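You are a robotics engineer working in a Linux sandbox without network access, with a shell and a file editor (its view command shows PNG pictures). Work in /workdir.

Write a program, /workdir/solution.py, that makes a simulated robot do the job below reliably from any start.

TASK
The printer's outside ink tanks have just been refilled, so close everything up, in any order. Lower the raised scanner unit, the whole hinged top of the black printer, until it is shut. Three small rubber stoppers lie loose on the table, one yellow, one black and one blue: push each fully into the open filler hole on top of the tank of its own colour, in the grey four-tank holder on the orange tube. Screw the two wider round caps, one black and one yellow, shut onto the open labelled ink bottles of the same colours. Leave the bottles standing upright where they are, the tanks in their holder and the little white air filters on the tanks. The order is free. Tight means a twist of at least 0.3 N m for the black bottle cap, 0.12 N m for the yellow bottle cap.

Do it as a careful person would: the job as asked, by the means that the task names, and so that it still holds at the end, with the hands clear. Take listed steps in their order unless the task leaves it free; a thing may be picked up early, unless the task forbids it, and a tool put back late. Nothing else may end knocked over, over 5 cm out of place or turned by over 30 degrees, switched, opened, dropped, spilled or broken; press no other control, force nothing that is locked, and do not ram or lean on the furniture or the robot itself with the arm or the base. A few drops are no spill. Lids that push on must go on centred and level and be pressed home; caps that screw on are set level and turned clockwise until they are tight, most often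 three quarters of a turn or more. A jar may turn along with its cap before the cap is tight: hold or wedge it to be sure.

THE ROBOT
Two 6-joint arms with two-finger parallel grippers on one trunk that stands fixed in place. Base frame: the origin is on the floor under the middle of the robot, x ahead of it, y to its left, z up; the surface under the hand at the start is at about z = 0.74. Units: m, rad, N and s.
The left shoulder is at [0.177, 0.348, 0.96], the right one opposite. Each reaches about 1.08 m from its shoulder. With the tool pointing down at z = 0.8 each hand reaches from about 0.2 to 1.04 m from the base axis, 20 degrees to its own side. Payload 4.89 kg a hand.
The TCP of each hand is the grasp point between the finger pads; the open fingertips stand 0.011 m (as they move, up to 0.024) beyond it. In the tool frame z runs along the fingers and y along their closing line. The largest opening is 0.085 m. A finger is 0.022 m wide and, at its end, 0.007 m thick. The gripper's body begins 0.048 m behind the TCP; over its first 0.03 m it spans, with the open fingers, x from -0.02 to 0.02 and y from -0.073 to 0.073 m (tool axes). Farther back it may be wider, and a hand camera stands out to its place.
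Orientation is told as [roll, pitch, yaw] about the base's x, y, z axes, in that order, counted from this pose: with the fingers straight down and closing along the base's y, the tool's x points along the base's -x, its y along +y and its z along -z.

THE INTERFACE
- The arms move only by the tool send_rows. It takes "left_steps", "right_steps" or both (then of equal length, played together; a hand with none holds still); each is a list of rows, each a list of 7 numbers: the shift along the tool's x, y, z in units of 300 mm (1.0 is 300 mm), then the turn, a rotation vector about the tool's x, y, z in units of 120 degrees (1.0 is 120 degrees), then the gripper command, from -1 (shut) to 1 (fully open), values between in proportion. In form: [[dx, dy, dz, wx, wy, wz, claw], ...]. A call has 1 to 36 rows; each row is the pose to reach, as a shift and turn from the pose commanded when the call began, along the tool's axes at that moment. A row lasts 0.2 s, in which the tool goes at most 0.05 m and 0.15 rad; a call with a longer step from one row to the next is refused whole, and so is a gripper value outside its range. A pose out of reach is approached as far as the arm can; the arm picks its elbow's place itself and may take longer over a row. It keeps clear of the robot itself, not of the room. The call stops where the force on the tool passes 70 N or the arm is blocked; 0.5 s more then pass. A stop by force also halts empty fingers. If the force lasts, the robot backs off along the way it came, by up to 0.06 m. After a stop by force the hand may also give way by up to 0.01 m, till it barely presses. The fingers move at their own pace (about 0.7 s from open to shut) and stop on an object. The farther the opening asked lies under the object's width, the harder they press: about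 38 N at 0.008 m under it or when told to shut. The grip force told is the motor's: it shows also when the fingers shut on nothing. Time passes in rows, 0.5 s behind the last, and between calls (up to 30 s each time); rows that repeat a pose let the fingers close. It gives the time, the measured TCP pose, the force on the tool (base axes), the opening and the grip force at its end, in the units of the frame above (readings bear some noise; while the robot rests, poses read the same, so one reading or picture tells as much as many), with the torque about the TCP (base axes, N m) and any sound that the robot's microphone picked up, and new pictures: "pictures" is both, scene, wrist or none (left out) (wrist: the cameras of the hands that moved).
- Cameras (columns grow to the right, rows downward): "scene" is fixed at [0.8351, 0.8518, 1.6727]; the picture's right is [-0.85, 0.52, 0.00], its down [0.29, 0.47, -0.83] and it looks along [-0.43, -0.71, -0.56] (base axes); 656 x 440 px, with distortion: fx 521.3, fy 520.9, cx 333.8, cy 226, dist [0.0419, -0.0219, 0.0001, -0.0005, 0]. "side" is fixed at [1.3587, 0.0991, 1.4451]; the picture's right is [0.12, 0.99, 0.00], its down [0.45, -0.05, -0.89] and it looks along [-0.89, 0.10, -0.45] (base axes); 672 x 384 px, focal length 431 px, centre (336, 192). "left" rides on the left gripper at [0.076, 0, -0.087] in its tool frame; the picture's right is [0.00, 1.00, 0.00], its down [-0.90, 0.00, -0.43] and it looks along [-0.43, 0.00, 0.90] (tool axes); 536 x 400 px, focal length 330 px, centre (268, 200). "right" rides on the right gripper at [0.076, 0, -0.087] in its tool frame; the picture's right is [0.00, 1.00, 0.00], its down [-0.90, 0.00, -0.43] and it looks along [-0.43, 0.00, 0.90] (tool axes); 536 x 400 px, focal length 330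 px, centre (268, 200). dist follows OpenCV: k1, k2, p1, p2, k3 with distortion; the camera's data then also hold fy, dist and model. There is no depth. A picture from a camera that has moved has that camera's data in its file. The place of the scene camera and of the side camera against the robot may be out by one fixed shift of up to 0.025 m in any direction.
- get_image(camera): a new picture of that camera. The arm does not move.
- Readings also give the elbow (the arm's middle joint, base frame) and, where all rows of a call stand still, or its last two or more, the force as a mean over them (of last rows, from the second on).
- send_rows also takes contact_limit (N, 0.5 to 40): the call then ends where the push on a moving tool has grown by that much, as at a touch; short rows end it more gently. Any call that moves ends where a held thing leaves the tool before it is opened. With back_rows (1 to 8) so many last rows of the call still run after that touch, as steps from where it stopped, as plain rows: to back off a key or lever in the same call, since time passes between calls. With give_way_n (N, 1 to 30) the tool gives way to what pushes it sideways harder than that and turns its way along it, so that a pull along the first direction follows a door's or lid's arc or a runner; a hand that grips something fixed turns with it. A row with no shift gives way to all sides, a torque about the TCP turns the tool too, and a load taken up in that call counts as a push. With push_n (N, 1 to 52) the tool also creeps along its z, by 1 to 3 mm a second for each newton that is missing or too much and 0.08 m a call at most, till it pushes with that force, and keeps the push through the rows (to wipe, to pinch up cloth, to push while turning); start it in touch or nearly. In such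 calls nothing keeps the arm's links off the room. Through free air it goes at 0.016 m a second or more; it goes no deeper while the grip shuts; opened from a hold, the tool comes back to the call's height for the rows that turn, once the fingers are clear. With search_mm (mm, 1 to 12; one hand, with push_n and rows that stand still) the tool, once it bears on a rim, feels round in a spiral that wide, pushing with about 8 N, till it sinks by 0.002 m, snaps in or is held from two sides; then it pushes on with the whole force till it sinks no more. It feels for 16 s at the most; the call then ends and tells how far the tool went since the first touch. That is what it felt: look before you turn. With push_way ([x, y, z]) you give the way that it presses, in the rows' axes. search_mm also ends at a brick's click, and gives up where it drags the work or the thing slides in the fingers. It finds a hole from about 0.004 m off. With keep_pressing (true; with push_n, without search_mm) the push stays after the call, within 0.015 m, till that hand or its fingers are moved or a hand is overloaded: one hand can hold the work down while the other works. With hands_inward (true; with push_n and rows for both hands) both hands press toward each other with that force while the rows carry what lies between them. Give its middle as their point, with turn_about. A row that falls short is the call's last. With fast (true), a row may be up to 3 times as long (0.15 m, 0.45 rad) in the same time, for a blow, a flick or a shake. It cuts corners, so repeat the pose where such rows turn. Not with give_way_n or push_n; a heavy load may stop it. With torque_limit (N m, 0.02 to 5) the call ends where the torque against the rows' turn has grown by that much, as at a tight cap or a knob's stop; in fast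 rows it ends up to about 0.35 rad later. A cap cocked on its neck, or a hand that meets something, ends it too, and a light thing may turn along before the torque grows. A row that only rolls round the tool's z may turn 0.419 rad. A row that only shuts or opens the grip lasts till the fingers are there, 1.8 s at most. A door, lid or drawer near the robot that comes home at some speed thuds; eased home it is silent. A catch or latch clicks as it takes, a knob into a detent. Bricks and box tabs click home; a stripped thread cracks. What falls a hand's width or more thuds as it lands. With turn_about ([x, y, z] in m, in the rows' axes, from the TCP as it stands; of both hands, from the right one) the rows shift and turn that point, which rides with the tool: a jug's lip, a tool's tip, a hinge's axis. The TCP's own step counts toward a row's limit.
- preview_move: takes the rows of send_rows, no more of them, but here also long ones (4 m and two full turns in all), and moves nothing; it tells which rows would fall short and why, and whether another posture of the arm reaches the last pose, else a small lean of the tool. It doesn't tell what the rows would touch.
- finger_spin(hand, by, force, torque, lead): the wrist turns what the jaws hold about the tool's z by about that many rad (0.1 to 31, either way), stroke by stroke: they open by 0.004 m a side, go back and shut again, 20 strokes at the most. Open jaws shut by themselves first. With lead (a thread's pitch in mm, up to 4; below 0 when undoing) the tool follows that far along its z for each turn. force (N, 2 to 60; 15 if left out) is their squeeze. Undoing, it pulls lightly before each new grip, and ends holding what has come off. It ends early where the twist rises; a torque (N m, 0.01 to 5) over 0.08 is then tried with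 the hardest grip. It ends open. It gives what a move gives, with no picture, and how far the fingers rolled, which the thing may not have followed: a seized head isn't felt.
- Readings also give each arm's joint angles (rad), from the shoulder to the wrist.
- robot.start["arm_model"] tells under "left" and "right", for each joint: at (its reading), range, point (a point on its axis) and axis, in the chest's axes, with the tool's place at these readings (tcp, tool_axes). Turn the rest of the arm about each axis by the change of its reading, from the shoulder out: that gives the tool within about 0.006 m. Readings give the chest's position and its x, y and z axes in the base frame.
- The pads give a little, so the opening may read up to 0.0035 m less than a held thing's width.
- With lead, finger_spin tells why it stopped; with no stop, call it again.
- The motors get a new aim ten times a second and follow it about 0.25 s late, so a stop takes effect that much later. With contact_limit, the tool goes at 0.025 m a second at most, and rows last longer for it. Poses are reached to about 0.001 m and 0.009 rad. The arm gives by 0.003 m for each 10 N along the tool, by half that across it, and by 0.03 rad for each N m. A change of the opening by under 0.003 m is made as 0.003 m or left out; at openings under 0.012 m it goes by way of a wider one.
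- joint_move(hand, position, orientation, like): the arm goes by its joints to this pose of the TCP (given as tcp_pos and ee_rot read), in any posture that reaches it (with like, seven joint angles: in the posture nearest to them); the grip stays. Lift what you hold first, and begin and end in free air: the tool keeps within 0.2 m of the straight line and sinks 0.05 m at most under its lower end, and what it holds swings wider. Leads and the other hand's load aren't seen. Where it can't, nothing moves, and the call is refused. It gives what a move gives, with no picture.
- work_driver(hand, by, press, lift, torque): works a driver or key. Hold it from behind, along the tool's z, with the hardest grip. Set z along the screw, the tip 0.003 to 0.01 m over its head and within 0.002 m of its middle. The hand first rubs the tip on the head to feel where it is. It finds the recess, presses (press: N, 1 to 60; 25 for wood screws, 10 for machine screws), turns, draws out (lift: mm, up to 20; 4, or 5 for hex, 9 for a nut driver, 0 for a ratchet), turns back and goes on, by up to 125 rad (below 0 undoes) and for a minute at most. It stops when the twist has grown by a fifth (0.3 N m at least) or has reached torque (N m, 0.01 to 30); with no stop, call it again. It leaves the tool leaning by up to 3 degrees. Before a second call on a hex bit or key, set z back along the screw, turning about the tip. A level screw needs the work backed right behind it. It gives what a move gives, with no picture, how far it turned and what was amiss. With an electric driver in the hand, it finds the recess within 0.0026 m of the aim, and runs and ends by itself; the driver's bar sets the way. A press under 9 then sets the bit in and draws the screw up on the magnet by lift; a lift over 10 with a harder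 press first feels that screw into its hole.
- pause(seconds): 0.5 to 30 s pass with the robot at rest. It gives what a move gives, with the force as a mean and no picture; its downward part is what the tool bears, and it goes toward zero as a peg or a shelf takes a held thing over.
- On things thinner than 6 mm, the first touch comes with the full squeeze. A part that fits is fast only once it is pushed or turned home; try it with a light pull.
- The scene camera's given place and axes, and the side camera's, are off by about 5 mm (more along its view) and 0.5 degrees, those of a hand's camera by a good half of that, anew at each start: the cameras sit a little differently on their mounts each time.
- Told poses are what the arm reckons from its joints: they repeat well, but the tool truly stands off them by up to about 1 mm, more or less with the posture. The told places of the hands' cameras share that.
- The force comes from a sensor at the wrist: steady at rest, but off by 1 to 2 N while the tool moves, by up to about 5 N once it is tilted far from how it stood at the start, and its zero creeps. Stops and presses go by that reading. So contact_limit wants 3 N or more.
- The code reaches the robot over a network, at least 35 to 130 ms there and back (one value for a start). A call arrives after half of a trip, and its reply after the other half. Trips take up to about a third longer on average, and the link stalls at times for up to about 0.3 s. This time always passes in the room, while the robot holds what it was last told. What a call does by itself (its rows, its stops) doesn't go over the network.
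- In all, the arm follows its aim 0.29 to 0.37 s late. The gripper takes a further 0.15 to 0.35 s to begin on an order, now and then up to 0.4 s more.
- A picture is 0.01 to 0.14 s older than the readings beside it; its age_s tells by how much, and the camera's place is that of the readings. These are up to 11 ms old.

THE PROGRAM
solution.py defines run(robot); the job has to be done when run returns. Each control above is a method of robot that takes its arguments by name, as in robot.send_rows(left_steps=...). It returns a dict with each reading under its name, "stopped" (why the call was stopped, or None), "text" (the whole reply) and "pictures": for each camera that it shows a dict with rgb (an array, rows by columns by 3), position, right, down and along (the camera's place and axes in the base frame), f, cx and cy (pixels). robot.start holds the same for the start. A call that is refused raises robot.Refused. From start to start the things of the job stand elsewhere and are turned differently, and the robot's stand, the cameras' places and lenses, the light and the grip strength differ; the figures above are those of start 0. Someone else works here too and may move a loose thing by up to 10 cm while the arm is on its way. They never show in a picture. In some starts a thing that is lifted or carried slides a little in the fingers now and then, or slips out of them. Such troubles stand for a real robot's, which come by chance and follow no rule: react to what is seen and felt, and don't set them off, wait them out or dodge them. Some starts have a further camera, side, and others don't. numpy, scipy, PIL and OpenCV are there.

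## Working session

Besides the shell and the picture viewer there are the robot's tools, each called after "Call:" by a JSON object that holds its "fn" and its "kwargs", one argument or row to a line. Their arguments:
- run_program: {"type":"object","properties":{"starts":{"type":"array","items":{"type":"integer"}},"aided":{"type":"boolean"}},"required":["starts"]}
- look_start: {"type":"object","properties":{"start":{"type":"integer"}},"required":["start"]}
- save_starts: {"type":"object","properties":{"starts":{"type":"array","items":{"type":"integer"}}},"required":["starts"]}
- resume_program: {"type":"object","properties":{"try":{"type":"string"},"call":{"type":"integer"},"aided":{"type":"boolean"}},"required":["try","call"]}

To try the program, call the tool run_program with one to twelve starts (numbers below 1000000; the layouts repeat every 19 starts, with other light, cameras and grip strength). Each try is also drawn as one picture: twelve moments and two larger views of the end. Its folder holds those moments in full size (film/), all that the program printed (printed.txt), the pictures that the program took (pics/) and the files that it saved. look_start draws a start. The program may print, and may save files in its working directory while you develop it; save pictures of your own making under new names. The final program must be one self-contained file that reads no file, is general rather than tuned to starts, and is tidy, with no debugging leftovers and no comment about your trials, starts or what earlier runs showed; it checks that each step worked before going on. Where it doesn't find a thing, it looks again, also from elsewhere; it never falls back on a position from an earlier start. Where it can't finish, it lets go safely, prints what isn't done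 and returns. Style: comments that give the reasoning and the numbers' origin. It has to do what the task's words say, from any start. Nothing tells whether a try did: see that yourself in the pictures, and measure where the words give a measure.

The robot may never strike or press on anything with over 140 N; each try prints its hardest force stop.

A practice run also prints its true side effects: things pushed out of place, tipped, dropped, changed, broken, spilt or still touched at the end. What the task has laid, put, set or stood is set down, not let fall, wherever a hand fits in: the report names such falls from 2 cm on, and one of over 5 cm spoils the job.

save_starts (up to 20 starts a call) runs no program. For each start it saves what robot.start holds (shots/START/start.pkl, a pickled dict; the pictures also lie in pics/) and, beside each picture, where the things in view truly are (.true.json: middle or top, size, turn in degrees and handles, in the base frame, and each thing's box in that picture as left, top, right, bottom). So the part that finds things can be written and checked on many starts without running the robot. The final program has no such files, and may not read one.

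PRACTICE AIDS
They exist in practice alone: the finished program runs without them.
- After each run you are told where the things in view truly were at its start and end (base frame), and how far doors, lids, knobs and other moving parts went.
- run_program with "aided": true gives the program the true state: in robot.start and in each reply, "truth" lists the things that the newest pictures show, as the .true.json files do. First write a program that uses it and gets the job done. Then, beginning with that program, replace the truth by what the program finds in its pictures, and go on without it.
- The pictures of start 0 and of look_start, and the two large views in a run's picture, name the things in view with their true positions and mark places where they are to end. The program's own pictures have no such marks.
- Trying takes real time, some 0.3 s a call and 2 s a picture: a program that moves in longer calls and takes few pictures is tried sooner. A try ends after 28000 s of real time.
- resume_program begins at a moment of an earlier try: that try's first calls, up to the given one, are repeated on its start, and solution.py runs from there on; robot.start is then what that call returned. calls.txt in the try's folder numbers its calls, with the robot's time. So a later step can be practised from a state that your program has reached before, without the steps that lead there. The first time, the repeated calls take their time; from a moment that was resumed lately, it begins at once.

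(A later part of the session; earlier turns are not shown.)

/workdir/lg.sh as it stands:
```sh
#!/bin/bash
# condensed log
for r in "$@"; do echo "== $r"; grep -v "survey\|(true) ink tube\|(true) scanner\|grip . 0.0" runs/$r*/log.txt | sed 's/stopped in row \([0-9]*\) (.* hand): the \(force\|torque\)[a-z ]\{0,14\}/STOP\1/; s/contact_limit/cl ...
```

```bash
cd /workdir && cat src/05_head.py src/10_body.py src/20_arm.py
```

```text
"""Close up a refilled printer: three tank stoppers, two bottle caps and the scanner unit.

Everything is found with the hand cameras, first roughly from high up and then to about a millimetre
from three sides close by. The last millimetre is found by touch.
  - A stopper is taken by its tab, pushed into its tank until it snaps, and pressed home from above.
  - A cap is set level on its neck, then turned until the wanted twist is read while the other hand
    holds the bottle.
  - The scanner unit is pressed down along its hinge's arc until it bears the hand.
A step whose check fails is left for later: the hands are emptied, the desk is surveyed afresh, and a
part that has fallen over is stood up again. Units are m, rad, N and s, in the robot's base frame.
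"""
import collections
import itertools

import cv2
import numpy as np
from scipy import ndimage
from scipy.optimize import least_squares
from scipy.spatial.transform import Rotation

# ---- The robot, from its description.
HANDS = ('left', 'right')
UP = np.array([0.0, 0.0, 1.0])
DOWN = np.diag([-1.0, 1.0, -1.0])        # the tool's axes (columns) at roll = pitch = yaw = 0
LENS = np.array([0.076, 0.0, -0.087])    # a hand camera's place in the tool frame
WIDE = 0.085                             # the largest opening
FINGERTIP = 0.024                        # how far nearly shut fingertips stand beyond the TCP
HALF_FINGER = 0.011                      # half a finger's width
TABLE = 0.74

# ---- The parts, from their sizes. Heights count from the table. A *_GRIP is the TCP's height in that
# grasp, a *_WIDTH the opening that it reads, and an *_OPEN the opening with which the fingers come and go.
# A stopper is a plug under an 18 mm flange, whose top is 8.7 mm high and bears a tab 7.8 mm high.
TAB_OFFSET = 0.0045                      # from the stopper's axis
TAB_GRIP, TAB_WIDTH, TAB_OPEN = 0.0337, 0.0037, 0.016   # the fingertips 1 mm over the flange
FLANGE_GRIP, FLANGE_WIDTH, FLANGE_OPEN = 0.0275, 0.0175, 0.03
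STOPPER_RISE = 0.0765                    # how much higher it stands in its tank than on the table
# A cap is 24 mm wide and 16 mm high.
CAP_GRIP, CAP_WIDTH, CAP_OPEN = 0.0265, 0.0235, 0.036   # the fingertips 2.5 mm over its rim
CAP_RISE = 0.110                         # how much higher it stands when tight than on the table
HALF_UP = TABLE + 0.008                  # the height of a loose stopper's or cap's middle
SIDE_GRIPS = {'cap': (CAP_GRIP, CAP_OPEN, CAP_WIDTH), 'stopper': (FLANGE_GRIP, FLANGE_OPEN, FLANGE_WIDTH)}
# The ways (tilt, roll) in which they can lie. A stopper rests on its plug, on its tab and the far edge of
# its flange, on that edge alone, or on plug and flange like a cone, which rolls.
RESTS = {'cap': np.radians([(0, 0), (90, 0)]),
         'stopper': np.radians([(0, 0), (145, 0), (90, 180)] + [(50, roll) for roll in range(0, 360, 45)])}
# A bottle is 41 mm wide, and is held just under its shoulder, where the hand stays off the table.
BOTTLE_GRIP, BOTTLE_WIDTH, BOTTLE_OPEN = 0.062, 0.0405, 0.07
BOTTLE_INK, TANK_INK = 0.07, 0.045       # the heights at which their ink is looked for
# The four tanks stand in a square, in these corners of the holder's own frame. The blue ink is cyan.
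TANK_SPACING = 0.0445
TANK_CORNERS = {'black': (-1, -1), 'yellow': (-1, 1), 'cyan': (1, -1), 'magenta': (1, 1)}
TANKS = [f'{colour} tank' for colour in TANK_CORNERS]
# The scanner unit turns about a hinge along the printer's back. The maker's name on its front is
# this wide, lies this far from the hinge, and stands at this angle over it when the unit is shut.
HINGE_HEIGHT = TABLE + 0.146
NAME_WIDTH, NAME_RADIUS, NAME_ANGLE = 0.045, 0.329, 0.11

# ---- The way of working.
LOOK = TABLE + 0.16                      # the TCP's height for close views: 0.8 mm a pixel on the table
CARRY = TABLE + 0.18                     # a held part then passes 20 mm over the bottles,
OVER_TANKS = TABLE + 0.155               # and a stopper 20 mm over the filters
VANTAGES = ((0.33, (0.13, 0.40)), (0.27, (0.0, 0.24)), (0.42, (0.06, 0.5)))   # x, and each hand's two y
YAWS = np.radians(sorted(range(-165, 181, 15), key=abs))                      # the least turned first
TWIST = {'black': 0.45, 'yellow': 0.2}   # the 0.3 and 0.12 N m asked for, and half as much again or more
STROKE = 1.7                             # of the turning hand; its camera then stays off the holding arm
TIP_LEAN = np.radians(62)                # as far as a hand can lie over before its body meets the table
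OPEN_END = {'black': 0.48, 'yellow': 0.72}   # halfway between the evenness of a cap's open end and its top
# Where a held thing is tried, in the tool frame, if it lands on the rim. A cap drops on from 1.3 mm off, so
# the tries lie 1.9 mm apart in a honeycomb, which is longest along x: that is the way it can slide in the fingers.
PROBES = sorted((0.0019 * np.array([i + j % 2 / 2, 0.87 * j, 0]) for i in range(-4, 4) for j in (-1, 0, 1)),
                key=lambda beside: np.hypot(beside[0], 1.1 * beside[1]))


class Trouble(Exception):
    """A step did not work; the text says what was seen or felt."""


# ---- Geometry

def turn(vector):
    """Rotation matrix (or matrices) of a rotation vector."""
    return Rotation.from_rotvec(vector).as_matrix()


def turn_of(matrix):
    """Rotation vector of a rotation matrix (or of several)."""
    return Rotation.from_matrix(matrix).as_rotvec()


def heading(angle):
    """The level unit vector at this angle from the base's x."""
    return np.array([np.cos(angle), np.sin(angle), 0.0])


def tool_axes(yaw, lean=0.0):
    """Fingers down, closing along a level line; a positive lean swings the fingertips
    about that line toward heading(yaw), which takes the camera under the gripper."""
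    return turn(yaw * UP) @ turn([0.0, -lean, 0.0]) @ DOWN


def at(place, z):
    """The point at height z over a place on the table."""
    return np.array([place[0], place[1], z])


def tips_down(lean):
    """How far the lowest corner of leaning fingertips hangs under the TCP."""
    return FINGERTIP * np.cos(lean) + HALF_FINGER * abs(np.sin(lean))


def gripper_balls(opening):
    """The gripper as balls (x, y, z, radius) in the tool frame: fingers, their links, palm, camera and body."""
    half = opening / 2
    tip = FINGERTIP - 0.013 * np.clip((opening - 0.034) / 0.051, 0, 1) ** 1.3   # wide fingers swing back
    balls = []
    for side in (-1, 1):
        for x in (-0.007, 0.007):
            balls += [(x, side * (half + 0.004), tip - back, 0.004) for back in (0.004, 0.011)]
            balls += [(x * 0.7, side * (half + 0.0065), tip - back, 0.0065) for back in (0.02, 0.03, 0.04)]
        for x in (-0.009, 0.009):
            for k in np.linspace(0, 1, 5):
                balls.append((x, side * ((half + 0.016) * (1 - k) + 0.057 * k), (tip - 0.052) * (1 - k) - 0.075 * k, 0.012))
        balls += [(0.0, side * 0.02, -0.07, 0.022), (-0.041, side * 0.009, -0.099, 0.017)]
        balls += [(x, side * 0.007, -0.099, 0.02) for x in (0.072, 0.088)]
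    balls += [(0.0, 0.0, -0.07, 0.022), (0.05, 0.0, -0.11, 0.02)]
    balls += [(0.0, 0.0, z, 0.039) for z in (-0.11, -0.13, -0.15)]
    return np.array(balls)


class Chain:
    """One arm's kinematics, from robot.start["arm_model"]; every method takes many postures at once."""
    USED = [0, 1, 3, 4, 5, 6]   # the third of the seven readings is no joint on this arm

    def __init__(self, start, hand):
        model = start['arm_model'][hand]
        chest, axes = np.array(start['chest position']), np.array(start['chest axes'])
        self.zero = np.array(model['at'])[self.USED]
        self.limits = np.array(model['range'])[self.USED]
        self.points = chest + np.array(model['point'])[self.USED] @ axes
        self.axes = np.array(model['axis'])[self.USED] @ axes
        self.axes /= np.linalg.norm(self.axes, axis=1, keepdims=True)
        self.tcp = chest + np.array(model['tcp']) @ axes
        self.tool = Rotation.from_matrix((np.array(model['tool_axes']) @ axes).T).as_matrix()
        self.roll_sign = np.sign(self.axes[5] @ self.tool[:, 2])   # the arms are mirror images

    def forward(self, q):
        """TCP, tool axes, joint points and joint axes."""
        q = np.atleast_2d(q)
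        rot, shift = np.tile(np.eye(3), (len(q), 1, 1)), np.zeros((len(q), 3))
        points, axes = [], []
        for i in range(6):
            points.append(rot @ self.points[i] + shift)
            axes.append(rot @ self.axes[i])
            rot = rot @ turn(np.outer(q[:, i] - self.zero[i], self.axes[i]))
            shift = points[-1] - rot @ self.points[i]
        return rot @ self.tcp + shift, rot @ self.tool, np.stack(points, 1), np.stack(axes, 1)

    def inverse(self, places, tools):
        """Joint angles for these poses with the elbow up and the wrist unflipped, as the arm starts,
        and for each the room that is left to the nearest limit (rad, below 0: out of reach)."""
        places, tools = np.reshape(places, (-1, 3)), np.reshape(tools, (-1, 3, 3))
        n = max(len(places), len(tools))
        places, tools = np.broadcast_to(places, (n, 3)), np.broadcast_to(tools, (n, 3, 3))
        # Newton's method, begun with the arm half stretched toward the place and the tool's roll about right.
        q = np.tile([0.0, 0.1, 1.7, 1.8, np.pi / 2, 0.0], (n, 1))
        way = places - self.points[0]
        q[:, 0] = np.arctan2(way[:, 1], way[:, 0]) * self.axes[0, 2]
        _, rot, _, axes = self.forward(q)
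        q[:, 5] = np.sum(turn_of(tools @ rot.transpose(0, 2, 1)) * axes[:, 5], 1)
        for _ in range(40):
            tcp, rot, points, axes = self.forward(q)
            miss = np.c_[places - tcp, 0.3 * turn_of(tools @ rot.transpose(0, 2, 1))]
            if np.abs(miss).max() < 1e-4:
                break
            jac = np.concatenate([np.cross(axes, tcp[:, None] - points), 0.3 * axes], 2)
            step = np.linalg.solve(jac @ jac.transpose(0, 2, 1) + 1e-4 * np.eye(6), jac @ miss[..., None])[..., 0]
            q += step * np.minimum(1, 0.4 / (np.abs(step).max(1, keepdims=True) + 1e-9))
        q[:, 5] = (q[:, 5] + np.pi) % (2 * np.pi) - np.pi
        room = np.minimum(q - self.limits[:, 0], self.limits[:, 1] - q).min(1)
        # A straight elbow or wrist is a limit too, as the arm cannot follow rows there, and so is a
        # wrist folded so far that the camera nears the forearm.
        room = np.min([room, q[:, 2] - 0.25, q[:, 4] - 0.25, 2.58 - q[:, 4]], 0)
        return q, np.where(np.abs(miss).max(1) < 1e-3, room, -1.0)

    def balls(self, q, opening):
        """The arm and its gripper as balls: middles (postures, balls, 3) and radii. The first 8 are the
        upper arm; from the 22nd on they are wrist and gripper."""
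        tcp, rot, p, _ = self.forward(q)
        side = p[:, 1] - p[:, 0]   # the upper arm runs beside the forearm, offset as the shoulder is
        elbow = p[:, 2] + 0.95 * side
        tubes = [(p[:, 1], elbow, 0.06, 8), (elbow, p[:, 2], 0.06, 3), (p[:, 2], p[:, 3], 0.045, 10),
                 (p[:, 3] - 0.15 * side, p[:, 4], 0.045, 4), (1.2 * p[:, 4] - 0.2 * p[:, 5], p[:, 5], 0.045, 4),
                 (p[:, 5] - 0.02 * rot[:, :, 2], tcp - 0.17 * rot[:, :, 2], 0.045, 4)]
        middles = [a + (b - a) * k for a, b, _, n in tubes for k in np.linspace(0, 1, n)]
        radii = [r for _, _, r, n in tubes for _ in range(n)]
        hand = gripper_balls(opening)
        hand_middles = tcp[:, None] + hand[:, :3] @ rot.transpose(0, 2, 1)
        return np.concatenate([np.stack(middles, 1), hand_middles], 1), np.r_[radii, hand[:, 3]]


def gap_to_posts(middles, radii, posts):
    """Least gap of each posture's balls to upright cylinders (x, y, radius, top)."""
    gap = np.full(len(middles), np.inf)
    for x, y, radius, top in posts:
        out = np.hypot(middles[..., 0] - x, middles[..., 1] - y) - radius
        over = middles[..., 2] - top
        away = np.hypot(np.maximum(out, 0), np.maximum(over, 0)) + np.minimum(np.maximum(out, over), 0)
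        gap = np.minimum(gap, (away - radii).min(1))
    return gap


def gap_between(middles, radii, others, other_radii):
    """Least gap of each posture's balls to one set of other balls."""
    square = (middles ** 2).sum(2)[..., None] + (others ** 2).sum(1) - 2 * middles @ others.T
    return (np.sqrt(np.maximum(square, 0)) - radii[:, None] - other_radii).min((1, 2))


# ---- Moving

class Arm:
    """One arm: its readings, its commanded pose, and moves given in the base frame."""
    ROW_SHIFT, ROW_TURN, ROW_ROLL = 0.045, 0.135, 0.375   # a tenth under what a row may do

    def __init__(self, robot, hand, readings):
        self.robot, self.hand, self.readings = robot, hand, readings
        self.side = 1 if hand == 'left' else -1
        self.home = np.array([0.42, 0.48 * self.side, TABLE + 0.6])
        self.chain = Chain(robot.start, hand)
        self.aim_place, self.aim_tool = self.place, self.tool
        self.aim_opening = self.opening
        self.load = None    # what it carries: its name, the TCP's height over its foot, the opening to let go
        self.refused = []   # postures that it was sent to and did not reach; further plans avoid them

    def read(self, name):
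        return np.array(self.readings[f'{self.hand}_{name}'], float)

    place = property(lambda self: self.read('tcp_pos'))
    tool = property(lambda self: Rotation.from_euler('xyz', self.read('ee_rot')).as_matrix() @ DOWN)
    force = property(lambda self: self.read('wrist_force'))
    torque = property(lambda self: self.read('wrist_torque'))
    opening = property(lambda self: float(self.read('opening')))
    joints = property(lambda self: self.read('joint angles')[Chain.USED])

    def balls(self):
        """The room that the arm takes up now."""
        middles, radii = self.chain.balls(self.joints, self.opening)
        return middles[0], radii

    def balls_at(self, poses, opening):
        """The room that the arm takes up in all of these poses together."""
        q = self.chain.inverse([pose[0] for pose in poses], [pose[1] for pose in poses])[0]
        middles, radii = self.chain.balls(q, opening)
        return middles.reshape(-1, 3), np.tile(radii, len(poses))

    def follow(self, poses, opening=None, **options):
        """Play these poses as rows. Returns why the arm stopped early, or None."""
        if opening is not None:
            self.aim_opening = opening
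        claw = min(1.0, self.aim_opening / WIDE * 2 - 1)
        while poses:
            # A call has 36 rows at most, and stays under a half turn, where a rotation vector flips.
            part = list(itertools.takewhile(lambda pose: np.linalg.norm(turn_of(self.aim_tool.T @ pose[1])) < 2.7, poses[:36]))
            poses = poses[len(part):]
            rows = [[*map(float, self.aim_tool.T @ (place - self.aim_place) / 0.3),
                     *map(float, turn_of(self.aim_tool.T @ tool) / np.radians(120)), float(claw)]
                    for place, tool in part]
            reply = self.robot.send_rows(**{f'{self.hand}_steps': rows}, **options)
            self.readings.update(reply)
            self.aim_place, self.aim_tool = part[-1]
            # After a stop or a push the robot counts on from where the tool is, not from the last row.
            if reply['stopped'] or 'push_n' in options or np.linalg.norm(self.place - self.aim_place) > 0.012:
                self.aim_place, self.aim_tool = self.place, self.tool
            if reply['stopped']:
                return reply['stopped']
        return None

    def line(self, place, tool, shift=ROW_SHIFT, start=None):
        """Poses, a row apart, on the straight way from the commanded pose (or from start)."""
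        place0, tool0 = start or (self.aim_place, self.aim_tool)
        swing = turn_of(tool @ tool0.T)
        count = int(max(np.linalg.norm(place - place0) / shift, np.linalg.norm(swing) / self.ROW_TURN)) + 1
        return [(place0 + (place - place0) * k, turn(swing * k) @ tool0) for k in np.arange(1, count + 1) / count]

    def move(self, place=None, tool=None, shift=ROW_SHIFT, rest=0, **options):
        """Go straight, then stand for `rest` rows, over which the force is read as a mean."""
        poses = self.line(self.aim_place if place is None else np.asarray(place, float),
                          self.aim_tool if tool is None else tool, shift)
        return self.follow(poses + poses[-1:] * rest, **options)

    def steer(self, place, **options):
        """Move in free air by what is missing from the measured place, not from the commanded one."""
        self.aim_place = self.place
        return self.move(place, **options)

    def lift(self, z):
        """Go straight up to this height, unless the tool is higher already."""
        if self.place[2] < z - 0.005:
            self.move(at(self.aim_place, z))

    def lower(self, z, force):
        """Go straight down to this height; True if something stops the tool with that force first."""
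        return bool(self.move(at(self.aim_place, z), contact_limit=force))

    def push(self, force, rows):
        """Creep along the fingers until they push with this force, for so many rows.
        Unlike a stop at a touch, this never springs back, which would lift what a part has just snapped into."""
        self.follow([(self.aim_place, self.aim_tool)] * rows, push_n=force)

    def probe(self, over, force, floor):
        """Rise from whatever the tool bears on, come sideways to a point in free air, and push from there
        until something snaps, or the tool sinks no more or is under the floor. Returns its height then."""
        if self.place[2] < over[2] - 0.002:
            # The arm has given by 3 mm for each 10 N, and rises that much less than it is told.
            self.move(at(self.aim_place, over[2] + 0.0003 * force))
        self.steer(over)
        for _ in range(8):
            before = self.place[2]
            self.push(force, 6)
            if self.heard('snap') or not floor < self.place[2] < before - 0.0005:
                break
        return self.place[2]

    def grip(self, opening):
        """Drive the fingers to this opening and return the one that they reach."""
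        self.move(opening=opening)
        return self.opening

    def sweep(self, start, end, shift=ROW_SHIFT):
        """Poses on a straight line whose turning is taken from the joints' own way between the two
        postures, so that the wrist turns the way round that its limits allow."""
        q = self.chain.inverse([start[0], end[0]], [start[1], end[1]])[0]
        fine = np.linspace(0, 1, 41)
        tools = self.chain.forward(q[0] + np.outer(fine, q[1] - q[0]))[1]
        rate = np.linalg.norm(turn_of(tools[1:] @ tools[:-1].transpose(0, 2, 1)), axis=1).max() * 40
        if np.allclose(start[0], end[0], atol=1e-6) and np.allclose(start[1][:, 2], end[1][:, 2], atol=1e-6):
            short = turn_of(start[1].T @ end[1])[2]
            roll = short + 2 * np.pi * round(((q[1, 5] - q[0, 5]) * self.chain.roll_sign - short) / (2 * np.pi))
            count = int(abs(roll) / self.ROW_ROLL) + 1
            return [(end[0], start[1] @ turn(roll * k / count * UP)) for k in range(1, count + 1)]
        count = int(max(np.linalg.norm(end[0] - start[0]) / shift, rate / self.ROW_TURN)) + 1
        steps = np.arange(1, count + 1) / count
        tools = self.chain.forward(q[0] + np.outer(steps, q[1] - q[0]))[1]
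        poses = [(start[0] + (end[0] - start[0]) * k, tool) for k, tool in zip(steps, tools)]
        return poses[:-1] + [end]

    def heard(self, sound):
        """Whether the microphone picked this sound up during the last call."""
        return any(sound in line for line in self.readings['text'].splitlines() if 'heard' in line)
```

```bash
cd /workdir && cat src/60_job.py
```

```text
# ---- The job

class Job:
    """The steps of the job. Each raises Trouble if a check fails, and can be begun again after recover()."""

    def __init__(self, robot):
        readings = dict(robot.start)
        self.arms = [Arm(robot, hand, readings) for hand in HANDS]
        self.left = self.arms[0]
        self.cameras = {arm: Camera(arm) for arm in self.arms}
        self.desk = Desk(self.arms)
        self.loose = {'black stopper', 'yellow stopper', 'cyan stopper', 'black cap', 'yellow cap'}
        self.mistaken = []   # (name, place) of what looked right from afar but not from near
        self.fallen = set()  # the loose things that may no longer stand upright
        self.doubted = {}    # name -> the place at which the last look before the grasp missed it
        self.surveyed = False

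    # -- looking

    def survey(self):
        """Unless the map is still good, find everything from high up, and from further places as long as
        something is in doubt."""
        if self.surveyed:
            return
        desk, views = self.desk, []
        for x, ys in VANTAGES:
            for arm in self.arms:
                desk.park(desk.other(arm))
                for y in ys:
                    desk.travel(arm, [x, y * arm.side, TABLE + 0.5], tool_axes(0), WIDE)
                    views.append(self.cameras[arm].look())
            if self.map_desk(views):
                break
        for name in ('black tank', 'black bottle', 'yellow bottle'):
            self.place_of(name)   # it is not safe to reach down before all tall things are known
        self.surveyed = True

    def map_desk(self, views):
        """Enter what these views show in the desk's map; True if nothing is left in doubt."""
        desk = self.desk
        score, holder, angle = find_holder(views)
        if score < 0.35:   # the inks' mean tint, about 0.6 at the tanks
            desk.places = {}
            return False
        desk.holder, desk.holder_turn, desk.bare = holder, angle, bare_spots(views)
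        desk.places = {f'{colour} tank': holder + tank_corner(colour, angle) for colour in TANK_CORNERS}
        desk.rough = set(desk.places)

        def enter(name, candidates, spacing):
            """Take the best candidate that has not let a close look down before; True if it is a sure one."""
            ranked = [(sum(name == wrong and np.linalg.norm(place - there) < 0.015 for wrong, there in self.mistaken) // 2, not sure, i)
                      for i, (place, sure) in enumerate(candidates)
                      if 0.15 < place[0] < holder[0] + 0.04 and abs(place[1]) < 0.65
                      and all(np.linalg.norm(place - known) > spacing for known in desk.places.values())]
            if not ranked:
                return False
            desk.places[name] = candidates[min(ranked)[2]][0]
            desk.rough.add(name)
            return not any(min(ranked)[:2])

        # Black comes last, since the shadow of another thing may pass for it.
        found = [enter(f'{colour} bottle', [(place, True) for place in bottle_places(views, colour)], 0.035) for colour in ('yellow', 'black')]
        for colour in ('cyan', 'yellow', 'black'):
            things = loose_things(views, colour, desk)
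            found += [enter(name, [(place, count > 1 and name.endswith(kind)) for count, kind, place in things
                                   if name.endswith(kind) or name in self.fallen], 0.015)
                      for name in sorted(self.loose) if name.startswith(colour)]
        return all(found)

    def place_of(self, name):
        """Where the map has a thing."""
        if name not in self.desk.places:
            raise Trouble(f'the {name} is not to be seen')
        return self.desk.places[name]

    def look_round(self, arm, target, height, ahead=0.0, without=()):
        """Views of a point from three sides, in which what is left of the camera's error cancels.
        With `ahead` the tool stands back by that much, for a more slanting view."""
        desk, views = self.desk, []
        way = target - arm.chain.points[0]
        yaws = np.arctan2(way[1], way[0]) + np.array([-2.1, 0, 2.1])
        if arm.joints[5] * arm.chain.roll_sign < 0:   # begin on the side that the wrist is turned to already
            yaws = yaws[::-1]
        for nominal in yaws:
            options = [(nominal + more, ahead * share) for share in (1, 0.6) for more in (0, -0.3, 0.3, -0.6, 0.6)]
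            poses = [(at(target - back * heading(yaw), height), tool_axes(yaw)) for yaw, back in options]
            for (place, tool), gap in zip(poses, desk.gaps(arm, poses, WIDE)):
                if gap > 0.004 and desk.in_sight(place + tool @ LENS, target, without):
                    desk.travel(arm, place, tool, WIDE)
                    views.append(self.cameras[arm].look())
                    break
        return views

    def measure_loose(self, arm, name):
        """Find how a stopper or cap lies: its Fit, and the tilt of its axis."""
        (colour, kind), camera, place = name.split(), self.cameras[arm], self.place_of(name)
        views = []
        if kind == 'cap' or not camera.trained or name in self.fallen:
            views += self.look_round(arm, at(place, HALF_UP), LOOK)
        if kind == 'stopper' or len(views) < 3 or name in self.fallen:
            views += self.look_round(arm, at(place, HALF_UP), LOOK, ahead=0.07)   # only so does the tab stand out
        sightings = [(view, outline_near(view, colour, place, 0.02)) for view in views]
        sightings = [(view, outline) for view, outline in sightings if outline is not None]
        if len(sightings) < 2:
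            self.mistaken += [(name, place)] * 2
            raise Trouble(f'the {name} is not where it was seen')
        rests = RESTS[kind] if name in self.fallen else RESTS[kind][:1]
        fit, tilt = min(((camera.fit(sightings, resting(kind, *rest), place), rest[0]) for rest in rests), key=lambda pair: pair[0].cost)
        if fit.miss > 0.0009:   # over a pixel
            self.mistaken.append((name, place))
            self.fallen.add(name)
            raise Trouble(f'what was taken for the {name} has another shape')
        if not tilt:
            camera.learn(fit)
        if kind == 'cap' and name in self.fallen:
            # Its outline is the same either way round.
            for view in views:
                view.remount(fit.mount)
            if not tilt:
                tilt = np.pi * (end_evenness(views, at(fit.place, HALF_UP), UP) < OPEN_END[colour])
            else:
                ahead, behind = (end_evenness(views, at(fit.place, TABLE + 0.012), way * heading(fit.angle)) for way in (1, -1))
                fit = fit._replace(angle=fit.angle + np.pi * (ahead > behind))
        self.desk.places[name] = fit.place
        self.desk.rough.discard(name)
        return fit, tilt

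    def measure_tanks(self):
        """Find the four filler holes from close by, with the hand that is to fill them."""
        desk = self.desk
        views = self.look_round(self.left, at(desk.holder, TABLE + 0.1), TABLE + 0.2, without=TANKS)
        if len(views) < 2:
            raise Trouble('there is no room to look at the tanks')
        for within in (0.012, 0.004):   # the second pass has the holder's turn from the first
            found = {colour: find_hole(views, colour, desk.places[f'{colour} tank'], desk.holder_turn, within) for colour in TANK_CORNERS}
            if np.median([score for score, _ in found.values()]) < 0.35:
                raise Trouble('the tanks are not where they were seen')
            desk.holder = np.mean([place for _, place in found.values()], 0)
            desk.holder_turn = np.angle(sum(complex(*(place - desk.holder)) / complex(*TANK_CORNERS[colour])
                                            for colour, (_, place) in found.items()))
            desk.places.update({f'{colour} tank': place for colour, (_, place) in found.items()})
        desk.rough -= set(TANKS)

    def measure_bottle(self, arm, name):
        """Find a bottle's axis from close by."""
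        place = self.place_of(name)
        views = self.look_round(arm, at(place, TABLE + 0.11), TABLE + 0.22, without=[name])
        capped = name.replace('bottle', 'cap') not in self.loose
        score, found = find_neck(views, place, 0.015, capped=capped) if views else (0, None)
        if score < 0.35:
            self.mistaken.append((name, place))
            raise Trouble(f'the {name} is not where it was seen')
        self.desk.places[name] = found
        self.desk.rough.discard(name)

    # -- picking up and setting down

    def first_fit(self, arm, name, poses, opening, need=0.004):
        """The index of the first of these grasps that has room, or None. Before it gives up it takes a
        close look at the tall neighbours, as they were given a wide berth so far."""
        desk = self.desk
        while True:
            fitting = np.flatnonzero(desk.room_above(arm, poses, opening, [name]) > need)
            near = [other for other in desk.rough if other.split()[1] in ('bottle', 'tank')
                    and np.linalg.norm(desk.places[other] - desk.places[name]) < 0.14]
            if len(fitting) or not near:
                return fitting[0] if len(fitting) else None
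            if near[0] in TANKS:
                desk.park(self.arms[1])
                self.measure_tanks()
                if arm is not self.left:
                    desk.park(self.left)
            else:
                self.measure_bottle(arm, near[0])

    def pick(self, arm, name, fit, pose, opening, width, leeway=0.002):
        """Take a measured thing with this grasp, which may end up higher by the leeway, and lift it off."""
        desk, (grasp, tool) = self.desk, pose
        # A last look from just above: somebody may have moved it while the arm was on its way.
        desk.travel(arm, at(grasp, TABLE + 0.115), tool, opening, [name])
        view = self.cameras[arm].look()
        outline = outline_near(view, name.split()[0], fit.place, 0.006)
        now = None if outline is None else self.cameras[arm].fit([(view, outline)], fit.shape, fit.place, fit.angle)
        if now is None or now.miss > 0.0012 or np.linalg.norm(now.place - fit.place) > 0.003:
            # If it is measured at this place a second time, it is the hand's own shadow that spoils this look.
            if np.linalg.norm(self.doubted.get(name, np.inf) - fit.place) > 0.003:
                self.doubted[name] = fit.place
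                raise Trouble(f'the {name} is no longer where it was')
        arm.steer(grasp + 0.022 * UP)
        arm.steer(grasp, contact_limit=7)
        if arm.place[2] > grasp[2] + leeway or abs(arm.grip(0) - width) > 0.002:
            self.fallen.add(name)
            arm.grip(opening)
            raise Trouble(f'the fingers did not get hold of the {name}')
        arm.load = (name, grasp[2] - TABLE, opening)
        del desk.places[name]
        arm.lift(grasp[2] + 0.035)
        self.check_load(arm, width)

    def check_load(self, arm, width):
        """The fingers close further once a thing has left them, and read otherwise if it has twisted."""
        if abs(arm.opening - width) > 0.002:
            raise Trouble(f'the {arm.load[0]} has slipped')

    def set_down(self, arm, tipped=False):
        """Put what the arm carries on a bare spot, lowering it until the table bears it. If it is to be
        tipped, the hand lies over to one side and the fingertips' lower edge may reach the table first."""
        desk, (name, height, opening) = self.desk, arm.load
        if tipped:
            height, tools = tips_down(TIP_LEAN), [tool_axes(yaw, -TIP_LEAN) for yaw in np.radians([-90, 90, -70, 70, -110, 110, -50, 50])]
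        else:
            tools = [tool_axes(yaw, np.arcsin(-arm.aim_tool[2, 0])) for yaw in (0, -0.8, 0.8)]
        poses = [(at(spot - FINGERTIP * tool[:2, 2], TABLE + height), tool) for spot in desk.free_spots()[:400:8] for tool in tools]
        fitting = np.flatnonzero(desk.room_above(arm, poses, opening, []) > 0.01) if poses else []
        if not len(fitting):
            raise Trouble(f'there is no place to put the {name} down')
        spot, tool = poses[fitting[0]]
        desk.travel(arm, spot + 0.035 * UP, tool)
        arm.lower(spot[2] - 0.004, 6)
        arm.grip(opening)
        arm.load = None
        desk.places[name] = (spot + FINGERTIP * tool[:, 2])[:2]
        desk.rough.add(name)
        arm.lift(CARRY)

    def move_aside(self, name, measured_by, fit):
        """Take a thing from a tight corner to open table, with whatever yaw, lean and arm fit in there."""
        height, opening, width = SIDE_GRIPS[name.split()[1]]
        options = [(yaw, lean) for lean in (0, -0.2, 0.2, -0.35, 0.35) for yaw in YAWS]
        for arm in (measured_by, self.desk.other(measured_by)):
            self.desk.park(self.desk.other(arm))
            if arm is not measured_by:
                fit, _ = self.measure_loose(arm, name)
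            # A leaning fingertip's corner hangs lower by half the finger's width times the sine.
            poses = [(at(fit.place, TABLE + height + HALF_FINGER * abs(np.sin(lean))), tool_axes(yaw, lean)) for yaw, lean in options]
            choice = self.first_fit(arm, name, poses, opening, need=0.002)
            if choice is not None:
                self.pick(arm, name, fit, poses[choice], opening, width, leeway=0.007)
                self.set_down(arm)
                return
        raise Trouble(f'there is no room for the fingers at the {name}')

    def tip_up(self, arm, name, fit, tilt):
        """Turn a fallen thing toward upright, about the line on which the fingers close. What is then
        left of its tilt, it falls by itself: upright from under 45 degrees, else on its side."""
        kind = name.split()[1]
        _, opening, width = SIDE_GRIPS[kind]
        # A cap on its head can be turned over any way. A stopper lies too low for leaning fingers.
        yaws = YAWS if tilt > 3 else fit.angle + np.array([0, -0.15, 0.15, -0.3, 0.3])
        options = [(yaw, lean, True) for lean in ((0.3, 0) if kind == 'cap' else (0,)) for yaw in yaws]
        # Failing that, it is first taken to where there is more room.
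        options += [(yaw + half, lean, False) for lean in (0, -0.2, 0.2) for half in (np.pi, 0) for yaw in yaws]
        # Its middle is to lie 17 mm past the TCP, and 3 mm toward the pads' edge that will be the lower one.
        poses = [(at(fit.place - (0.003 + 0.017 * np.sin(lean)) * heading(yaw)[:2], TABLE + tips_down(lean) + 0.001), tool_axes(yaw, lean))
                 for yaw, lean, _ in options]
        choice = self.first_fit(arm, name, poses, opening, need=0.002)
        if choice is None:
            raise Trouble(f'there is no room for the fingers at the {name}')
        self.pick(arm, name, fit, poses[choice], opening, width, leeway=0.007)
        self.set_down(arm, tipped=options[choice][2])

    def find_upright(self, arm, name):
< truncated lines 265-269 >
...n_reach = (arm.chain.inverse(eyes, [tool_axes(yaw) for yaw in YAWS])[1] > 0.03).mean() > 0.6
            helper = arm if in_reach else desk.other(arm)
            desk.park(desk.other(helper))
            fit, tilt = self.measure_loose(helper, name)
            if tilt:
                self.tip_up(helper, name, fit, tilt)
            elif not in_reach:
                self.move_aside(name, helper, fit)
            else:
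                return fit
        raise Trouble(f'the {name} does not stand up')

    # -- the steps

    def plug(self, colour):
        """Close a tank with its stopper."""
        if f'{colour} stopper' in self.loose:
            self.insert(colour)
        else:
            self.desk.park(self.arms[1])
            _, seat, tool = self.stopper_seats(colour)[0]
            self.desk.travel(self.left, at(seat, OVER_TANKS), tool, TAB_OPEN)
            self.left.steer(seat + 0.02 * UP)
            self.press_home(colour, seat)

    def stopper_seats(self, colour):
        """Measure the tanks, and list the poses in which the left hand holds this one's stopper seated:
        (the hand's yaw against the tab, place, tool axes)."""
        desk = self.desk
        self.measure_tanks()
        # The tab is to end up pointing away from the filter, which leaves the fingers most room.
        corner = tank_corner(colour, desk.holder_turn)
        outward = np.arctan2(corner[1], corner[0])
        seat = at(desk.places[f'{colour} tank'], TABLE + TAB_GRIP + STOPPER_RISE) + TAB_OFFSET * heading(outward)
        sides = sorted((np.pi / 2, -np.pi / 2), key=lambda side: -np.cos(outward + side))
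        gaps = desk.room_above(self.left, [(seat, tool_axes(outward + side)) for side in sides], TAB_OPEN, TANKS)
        if gaps.max() <= 0.002:
            raise Trouble(f'there is no room over the {colour} tank')
        return [(side, seat, tool_axes(outward + side)) for side, gap in zip(sides, gaps) if gap > 0.002]

    def insert(self, colour):
        """Fetch a stopper and push it into its tank. It is held by its tab: by the thin flange it would tilt."""
        desk, arm, name = self.desk, self.left, f'{colour} stopper'
        for last in (False, True):
            fit = self.find_upright(arm, name)
            seats = self.stopper_seats(colour)
            tab = at(fit.place, TABLE + TAB_GRIP) + TAB_OFFSET * heading(fit.angle)
            grasps = [(tab, tool_axes(fit.angle + side)) for side, _, _ in seats]
            choice = self.first_fit(arm, name, grasps, TAB_OPEN)
            if choice is not None:
                break
            if last:
                raise Trouble(f'there is no room for the fingers at the {name}')
            self.move_aside(name, arm, fit)
        self.pick(arm, name, fit, grasps[choice], TAB_OPEN, TAB_WIDTH)
        (_, seat, tool), hole = seats[choice], desk.places[f'{colour} tank']
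        # Rubber bounces, so it is not raised near the table's edge, but 15 cm from the holder if there is room.
        way = at(desk.holder, arm.aim_place[2]) - arm.aim_place
        inland = arm.aim_place + way * (1 - 0.15 / np.linalg.norm(way))
        if np.linalg.norm(way) > 0.18 and desk.gaps(arm, arm.line(inland, arm.aim_tool, 0.01), TAB_WIDTH).min() > 0.02:
            desk.travel(arm, inland, arm.aim_tool)
        desk.travel(arm, at(seat, OVER_TANKS), tool)
        self.check_load(arm, TAB_WIDTH)
        score, seen = find_hole([self.cameras[arm].look()], colour, hole, desk.holder_turn, 0.008)
        if score < 0.3 or np.linalg.norm(seen - hole) > 0.004:
            raise Trouble('the tanks have been moved')
        for beside in PROBES[:13]:
            self.check_load(arm, TAB_WIDTH)
            # On the rim it stands 4 to 7 mm higher, and more if it has slid. In the hole it snaps home at 10 to 13 N.
            if arm.probe(seat + tool @ beside + 0.015 * UP, 15, seat[2] - 0.002) < seat[2] + 0.001 or arm.heard('snap'):
                break
        else:
            raise Trouble(f'the {name} does not go into its hole')
        seat = at(arm.place, seat[2])
        arm.push(4, 4)   # eased, or the strained arm would dive at the filter when the fingers let go
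        # The filter stands 4 mm behind one finger, so they open no more than it takes. They can stick at
        # a change of under 5 mm, though, and would then lift the tank out of its holder.
        for opening in (0.0098, 0.012, TAB_OPEN):
            if arm.grip(opening) > 0.007:
                break
        arm.load = None
        self.loose.remove(name)
        arm.steer(seat + 0.02 * UP)
        self.press_home(colour, seat)

    def press_home(self, colour, seat):
        """Press on the tab with shut fingertips, which also tells how high the stopper stands: on a seated
        one they stop 6.5 mm over the grasp's height, which is the length of tab that they held."""
        arm, name = self.left, f'{colour} stopper'
        arm.grip(0)
        arm.lower(seat[2] - 0.002, 25)
        height = arm.place[2] - seat[2]
        arm.lift(CARRY)
        if height < 0.002:
            self.loose.add(name)
            self.fallen.add(name)
            raise Trouble(f'the {name} is not in its tank')
        if height > 0.0085:
            raise Trouble(f'the {name} stands too high')

    def cap(self, colour):
        """Close a bottle with its cap."""
        desk, bottle = self.desk, f'{colour} bottle'
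        place = self.place_of(bottle)
        holds = {arm: desk.choose_hold(arm, bottle) for arm in self.arms}
        # Of two equal ways, the arm on the bottle's side is to hold it: its elbow then stays out of the way.
        holder = max(self.arms, key=lambda arm: holds[arm].score + 0.01 * arm.side * place[1])
        screwer = desk.other(holder)
        if f'{colour} cap' in self.loose:
            self.set_cap(screwer, colour, holds[holder].yaw)
        else:
            desk.park(holder)
            self.measure_bottle(screwer, bottle)
        self.tighten(screwer, colour)

    def set_cap(self, arm, colour, yaw):
        """Set a cap level on its bottle's neck."""
        desk, name, bottle = self.desk, f'{colour} cap', f'{colour} bottle'
        for last in (False, True):
            fit = self.find_upright(arm, name)
            self.measure_bottle(arm, bottle)
            grasps = [(at(desk.places[name], TABLE + CAP_GRIP), tool_axes(angle)) for angle in YAWS]
            choice = self.first_fit(arm, name, grasps, CAP_OPEN)
            if choice is not None:
                break
            if last:
                raise Trouble(f'there is no room for the fingers at the {name}')
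            self.move_aside(name, arm, fit)
        self.pick(arm, name, fit, grasps[choice], CAP_OPEN, CAP_WIDTH)
        seat = at(desk.places[bottle], TABLE + CAP_GRIP + CAP_RISE + 0.0035)   # on the thread's start
        # From 3 cm beyond the bottle the camera sees the neck's ring past the cap.
        desk.travel(arm, at(seat, CARRY) + 0.03 * heading(yaw), tool_axes(yaw))
        self.check_load(arm, CAP_WIDTH)
        score, seen = find_neck([self.cameras[arm].look()], seat[:2], 0.008)
        if score < 0.3 or np.linalg.norm(seen - seat[:2]) > 0.004:
            raise Trouble(f'the {bottle} has been moved')
        # On the neck's rim the cap stands 9 mm higher than seated. As it may have slid in the fingers, the
        # rim is felt first, 4 mm aside along the closing line, the one way in which it cannot slide.
        tool = tool_axes(yaw)
        rim = height = arm.probe(seat + 0.004 * tool[:, 1] + 0.019 * UP, 7, seat[2] - 0.008)
        probes = iter(PROBES)
        while height > max(rim - 0.005, seat[2] + 0.003):
            beside = next(probes, None)
            if beside is None:
                raise Trouble(f'the {name} does not go on its bottle')
            self.check_load(arm, CAP_WIDTH)
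            height = arm.probe(at(seat + tool @ beside, rim + 0.004), 7, seat[2] - 0.008)
        if height < seat[2] - 0.008:
            raise Trouble(f'the {name} does not meet its bottle')
        # The thread holds it from here on: lifting it would lift the bottle.
        arm.grip(CAP_OPEN)
        arm.load = None
        self.loose.remove(name)
        arm.lift(CARRY)

    def tighten(self, screwer, colour):
        """Screw a started cap home while the other hand keeps the bottle from turning along."""
        desk, holder, bottle = self.desk, self.desk.other(screwer), f'{colour} bottle'
        _, gap, grasp, tool, yaw, wait = desk.choose_hold(holder, bottle)
        if gap < 0.002:
            raise Trouble(f'there is no room to hold the {bottle}')
        stand_off = at(grasp, grasp[2] + 0.012) - 0.05 * np.cross(tool[:, 1], UP)
        seat, begin = at(desk.places[bottle], TABLE + CAP_GRIP + CAP_RISE), tool_axes(yaw)
        desk.travel(screwer, wait, tool_axes(0), CAP_OPEN)
        desk.travel(holder, stand_off, tool, BOTTLE_OPEN)
        try:
            if holder.steer(grasp, contact_limit=8):
                raise Trouble(f'the fingers met something at the {bottle}')
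            holder.grip(BOTTLE_WIDTH + 0.009)   # the last bit is then slow, and the bottle is not knocked
            if abs(holder.grip(0) - BOTTLE_WIDTH) > 0.005:
                raise Trouble(f'the fingers did not get hold of the {bottle}')
            desk.travel(screwer, seat + 0.025 * UP, begin, CAP_OPEN, [bottle])
            if screwer.steer(seat, contact_limit=8):
                raise Trouble(f'the fingers met something over the {colour} cap')
            self.screw(screwer, colour, begin)
        finally:
            if screwer.place[2] < CARRY:
                screwer.grip(CAP_OPEN)
                screwer.lift(CARRY)
            holder.grip(BOTTLE_OPEN)
            holder.move(stand_off, shift=0.025)
            desk.travel(screwer, wait, tool_axes(0))
            desk.park(holder)

    def screw(self, arm, colour, begin):
        """Turn clockwise, stroke by stroke, until the twist that is read at rest is the one wanted."""
        turned = 0
        while turned < 4 * np.pi:   # three quarters of a turn are to be expected
            if abs(arm.grip(0) - CAP_WIDTH) > 0.002:
                self.loose.add(f'{colour} cap')
                raise Trouble(f'the {colour} cap is not on its bottle')
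            arm.move(rest=3)
            zero = arm.torque[2]
            push = {'push_n': 6} if turned == 0 else {}   # until the thread has taken
            # Slowly, since a stop comes 0.3 s late and the seat is stiff (1.4 N m per rad for the black cap).
            arm.follow([(arm.aim_place, turn(-angle * UP) @ begin) for angle in np.linspace(0, STROKE, 29)[1:]], torque_limit=0.06, **push)
            while True:
                arm.move(rest=3)
                stroke, twist = -turn_of(arm.tool @ begin.T)[2], arm.torque[2] - zero
                if twist >= TWIST[colour]:
                    if turned + stroke < np.pi:
                        raise Trouble(f'the {colour} cap binds before it is down')
                    return
                if stroke > STROKE - 0.05 + 0.5 * (twist > 0.05):   # a cap that is seating is not let go
                    break
                arm.move(tool=turn(-0.04 * UP) @ arm.aim_tool, **(push if twist < 0.05 else {}))
            turned += stroke
            arm.grip(CAP_OPEN)
            arm.aim_place, arm.aim_tool = arm.place, arm.tool
            arm.follow(arm.sweep((arm.aim_place, arm.aim_tool), (arm.aim_place, begin)))
        raise Trouble(f'the {colour} cap does not get tight')

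    def shut_scanner(self):
        """Press the scanner unit down along its hinge's arc with shut fingertips."""
        desk, arm, tool = self.desk, self.left, tool_axes(0, 0.75)
        desk.park(self.arms[1])
        views, plate = [], None
        # The name is sighted from two places in front of the printer, and from more if those fail.
        for x, y in ((0.47, 0.12), (0.47, 0.38), (0.42, 0.25), (0.42, 0.5), (0.42, 0.0)):
            desk.travel(arm, [x, y, TABLE + 0.59], tool_axes(0, 0.6), WIDE)
            views.append(self.cameras[arm].look())
            plate = find_name_plate(views)
            if plate is not None:
                break
        else:
            raise Trouble('the raised scanner unit is not to be seen')
        rise = plate[2] - HINGE_HEIGHT
        hinge = np.array([plate[0] + np.sqrt(NAME_RADIUS ** 2 - rise ** 2), plate[1], HINGE_HEIGHT])
        raised = np.arcsin(rise / NAME_RADIUS) - NAME_ANGLE

        def over_lid(angle):
            """The TCP when the fingertips touch the lid's top, 0.29 m from the hinge and 0.06 m over it."""
            return hinge + turn([0, angle, 0]) @ [-0.29, 0, 0.06] - FINGERTIP * tool[:, 2]

        before = plate + [-0.08, 0, 0.16]
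        try:
            if arm.move(before, tool, opening=0) or arm.move(over_lid(raised + 0.1), shift=0.03):
                raise Trouble('the hand did not get over the scanner unit')
            arc = [(over_lid(angle), tool) for angle in np.linspace(raised + 0.1, -0.06, 30)]
            touched = arm.follow(arc, contact_limit=12)
            miss = arm.place[2] - over_lid(0)[2]
            if not touched or abs(miss) > 0.008:
                raise Trouble(f'the scanner unit does not bear the hand where it would when shut ({miss:+.3f} m)')
        finally:
            arm.lift(TABLE + 0.3)
            arm.move(before)
            arm.move([0.45, before[1], TABLE + 0.55])

    def recover(self):
        """Get both hands empty and out of the way; what has moved or fallen is then looked for afresh."""
        self.surveyed = False
        for arm in self.arms:
            arm.lift(CARRY)
            if arm.load:
                self.fallen.add(arm.load[0])
                if arm.opening > 0.0015:
                    self.set_down(arm)
                arm.load = None


def run(robot):
    job = Job(robot)
    # The stoppers lie between the caps, so they go first.
    steps = {'the blue stopper': lambda: job.plug('cyan'),
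             'the black stopper': lambda: job.plug('black'),
             'the yellow stopper': lambda: job.plug('yellow'),
             'the black cap': lambda: job.cap('black'),
             'the yellow cap': lambda: job.cap('yellow'),
             'the scanner unit': job.shut_scanner}

    def attempt(what, *actions):
        """Whether these all went through. No error of any kind may leave a hand in the work."""
        try:
            for action in actions:
                action()
        except Exception as trouble:
            print(f'{what}: {trouble}')
            return False
        return True

    for _ in range(10):
        for what, step in list(steps.items()):
            if attempt(what, job.survey, step):
                del steps[what]
            else:
                attempt('while letting go', job.recover)
    for arm in job.arms:
        attempt('while clearing the hands', lambda: job.desk.park(arm))
    print('Not done: ' + ', '.join(steps) if steps else 'All done.')
```

```bash
cd /workdir && ./lg.sh 034_start24 | sed -n 220,330p
```

```text
 657.6 #445 grip r 0 -> 0.0403 [ 0.3888 -0.3109 0.805 ] [-2.5 0.2 -0.3]
 664.2 #447 l {'cl': 8} [ 0.3905 -0.3055 0.8763] yaw 0.85 F [0.5 0. 0.9] Tz 0.01 op 0.0364 
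 665.5 #448 grip l 0 -> 0.0236 [ 0.3906 -0.3055 0.8764] [ 0.7 -0.6 0.9]
 666.9 #449 yaw 0.85 Tz 0.01 [ 1. -0.7 0.9]
 674.4 #450 l {'tl': 0.06, 'push_n': 6} [ 0.3901 -0.3065 0.8754] yaw -0.85 F [ 0.5 -2.3 5.9] Tz 0.03 op 0.0236 
 675.9 #451 yaw -0.85 Tz 0.03 [ 0.8 -2.3 6. ]
 680.5 #454 grip l 0 -> 0.0232 [ 0.3902 -0.3056 0.8724] [ 1.4 -0.8 0.7]
 682.0 #455 yaw 0.85 Tz 0.01 [ 1.4 -0.5 0.6]
 692.6 #456 l {'tl': 0.06} [ 0.39 -0.306 0.8715] yaw -0.85 F [ 1.4 -3.3 0.3] Tz 0.03 op 0.0232 
 694.1 #457 yaw -0.85 Tz 0.03 [ 1.6 -4. 0. ]
 701.0 #460 grip l 0 -> 0.0232 [ 0.3903 -0.3056 0.8719] [-0.4 -0.1 0.5]
 702.5 #461 yaw 0.85 Tz 0.00 [-0.5 0. 0.5]
 708.1 #462 l {'tl': 0.06} [ 0.3903 -0.3057 0.8714] yaw 0.01 F [ 0.5 -0.8 0.2] Tz -0.05 op 0.0232 STOP15
 709.5 #463 yaw 0.01 Tz -0.05 [ 0.4 -0.7 0.5]
 711.9 #465 yaw -0.03 Tz 0.11 [ 0.3 -0.6 0.2]
 714.2 #467 yaw -0.06 Tz 0.16 [ 0.1 -0.7 0.6]
 716.6 #469 yaw -0.10 Tz 0.19 [ 0. -0.8 0.5]
 719.0 #471 yaw -0.14 Tz 0.25 [ 0.1 -0.4 0.5]
 721.3 #473 yaw -0.18 Tz 0.28 [ 0.3 -0.6 0.5]
 723.6 #475 yaw -0.22 Tz 0.34 [ 0.2 -0.3 0.5]
 726.0 #477 yaw -0.26 Tz 0.39 [ 0. -0.6 0.4]
 728.3 #479 yaw -0.30 Tz 0.43 [-0.1 -0.1 0.5]
 730.6 #481 yaw -0.34 Tz 0.49 [ 0.2 -0.4 0.3]
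 744.7 #487 CAP yellow
 751.4 #490 (true) black bottle cap [0.389, -0.305, 0.859] tilt 0 [0.851, 0.867]
 765.5 #500 fit 6 cost 3.44 miss 0.22 shift [-0.2, -0.6] angle -1
 765.5 #500 fit 6 cost 11.56 miss 1.17 shift [-0.8, -1.0] angle -146
 765.5 #500 end 0.98 [0. 0. 1.]
 765.5 #500 measured right yellow cap [0.4283, -0.0612] err [1.3, -0.2] angle -1 tilt 0 mount [-1.8, 0.3, -0.6, -0.3, 0.4, -1.3]
 773.9 #506 neck 3 0.77 [1.0, 1.0]
 773.9 #506 bottle right yellow bottle [0.367, 0.295] err [1.0, -0.0]
 773.9 #506 PICK right yellow cap
 776.8 #508 fit 1 cost 1.03 miss 0.61 shift [0.0, -0.4] angle -1
 779.5 #510 r {'cl': 7} [ 0.428 -0.061 0.7671] yaw 0.00 F [ 0.8 0. -0.2] Tz -0.01 op 0.0364 
 780.8 #511 grip r 0 -> 0.0236 [ 0.428 -0.061 0.7671] [ 1.3 0. -0.2]
 786.9 #514 (true) yellow bottle cap [0.388, 0.318, 0.899] tilt 1 [0.891, 0.907]
 786.9 #514 in hand yellow cap [0.1, 0.1, 19.2] tilt 1
 786.9 #514 neck 1 0.88 [0.4, -0.3]
 789.8 #516 r {'push_n': 7} [0.3635 0.2977 0.89 ] yaw 0.85 F [ 1. -0.6 7.4] Tz -0.02 op 0.0236 
 791.6 #517 r {'push_n': 7} [0.3639 0.298 0.89 ] yaw 0.85 F [ 0.8 -0.5 7.5] Tz -0.02 op 0.0236 
 795.2 #520 r {'push_n': 7} [0.3673 0.2954 0.8807] yaw 0.85 F [-0.7 -1.7 11. ] Tz 0.0 op 0.0236 
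 797.1 #521 r {'push_n': 7} [0.3673 0.2955 0.8807] yaw 0.85 F [-0.2 -1.5 7.2] Tz -0.01 op 0.0236 
 799.7 #523 TIGHTEN right yellow
 811.8 #526 l {'cl': 8} [0.3657 0.3001 0.8046] yaw -1.40 F [-0.3 0.7 0.8] Tz 0.01 op 0.07 
 815.0 #528 grip l 0 -> 0.0416 [0.3658 0.3002 0.8047] [0.1 0.5 0.6]
 821.4 #530 r {'cl': 8} [0.3676 0.2946 0.8761] yaw 0.85 F [ 1. -0.1 -0.3] Tz 0.01 op 0.0364 
 822.8 #531 grip r 0 -> 0.0236 [0.3679 0.295 0.8763] [-0.8 -0.4 -0.3]
 824.3 #532 yaw 0.85 Tz 0.00 [-0.2 -0.6 -0.2]
 834.6 #533 r {'tl': 0.06, 'push_n': 6} [0.3677 0.2944 0.8752] yaw -0.85 F [-1.5 -2.5 6.9] Tz -0.01 op 0.0236 
 836.0 #534 yaw -0.85 Tz -0.01 [-1.5 -2.2 6.6]
 842.3 #537 grip r 0 -> 0.0232 [0.3678 0.2956 0.872 ] [ 0.7 0.4 -1.2]
 843.7 #538 yaw 0.85 Tz 0.00 [ 0.7 0.5 -1.1]
 854.0 #539 r {'tl': 0.06} [0.3682 0.2939 0.8712] yaw -0.85 F [ 1. -3. -1.] Tz 0.03 op 0.0232 
 855.5 #540 yaw -0.85 Tz 0.03 [ 1. -2.9 -1.1]
 861.3 #543 grip r 0 -> 0.0232 [0.3679 0.2951 0.8714] [ 0.4 0.7 -0.7]
 862.8 #544 yaw 0.85 Tz 0.01 [ 0. 0.7 -0.8]
 866.8 #545 r {'tl': 0.06} [0.3681 0.2954 0.8709] yaw -0.10 F [ 0.5 -0.2 -0.9] Tz -0.09 op 0.0232 STOP17
 868.3 #546 yaw -0.10 Tz -0.09 [ 0.7 0.1 -0.9]
 870.6 #548 yaw -0.13 Tz 0.11 [ 0.1 0.2 -1.2]
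 872.9 #550 yaw -0.17 Tz 0.11 [ 0.9 0.6 -1. ]
 875.3 #552 yaw -0.21 Tz 0.14 [ 0.5 0.2 -1.2]
 877.6 #554 yaw -0.25 Tz 0.15 [ 0.8 0.3 -0.6]
 880.0 #556 yaw -0.29 Tz 0.19 [ 0.7 0. -1.1]
 882.3 #558 yaw -0.33 Tz 0.18 [ 1.1 0.3 -0.8]
 884.6 #560 yaw -0.37 Tz 0.23 [ 0.9 0.2 -1. ]
 898.7 #566 end; real 1519 s, cpu 19 s, 79 pictures
```

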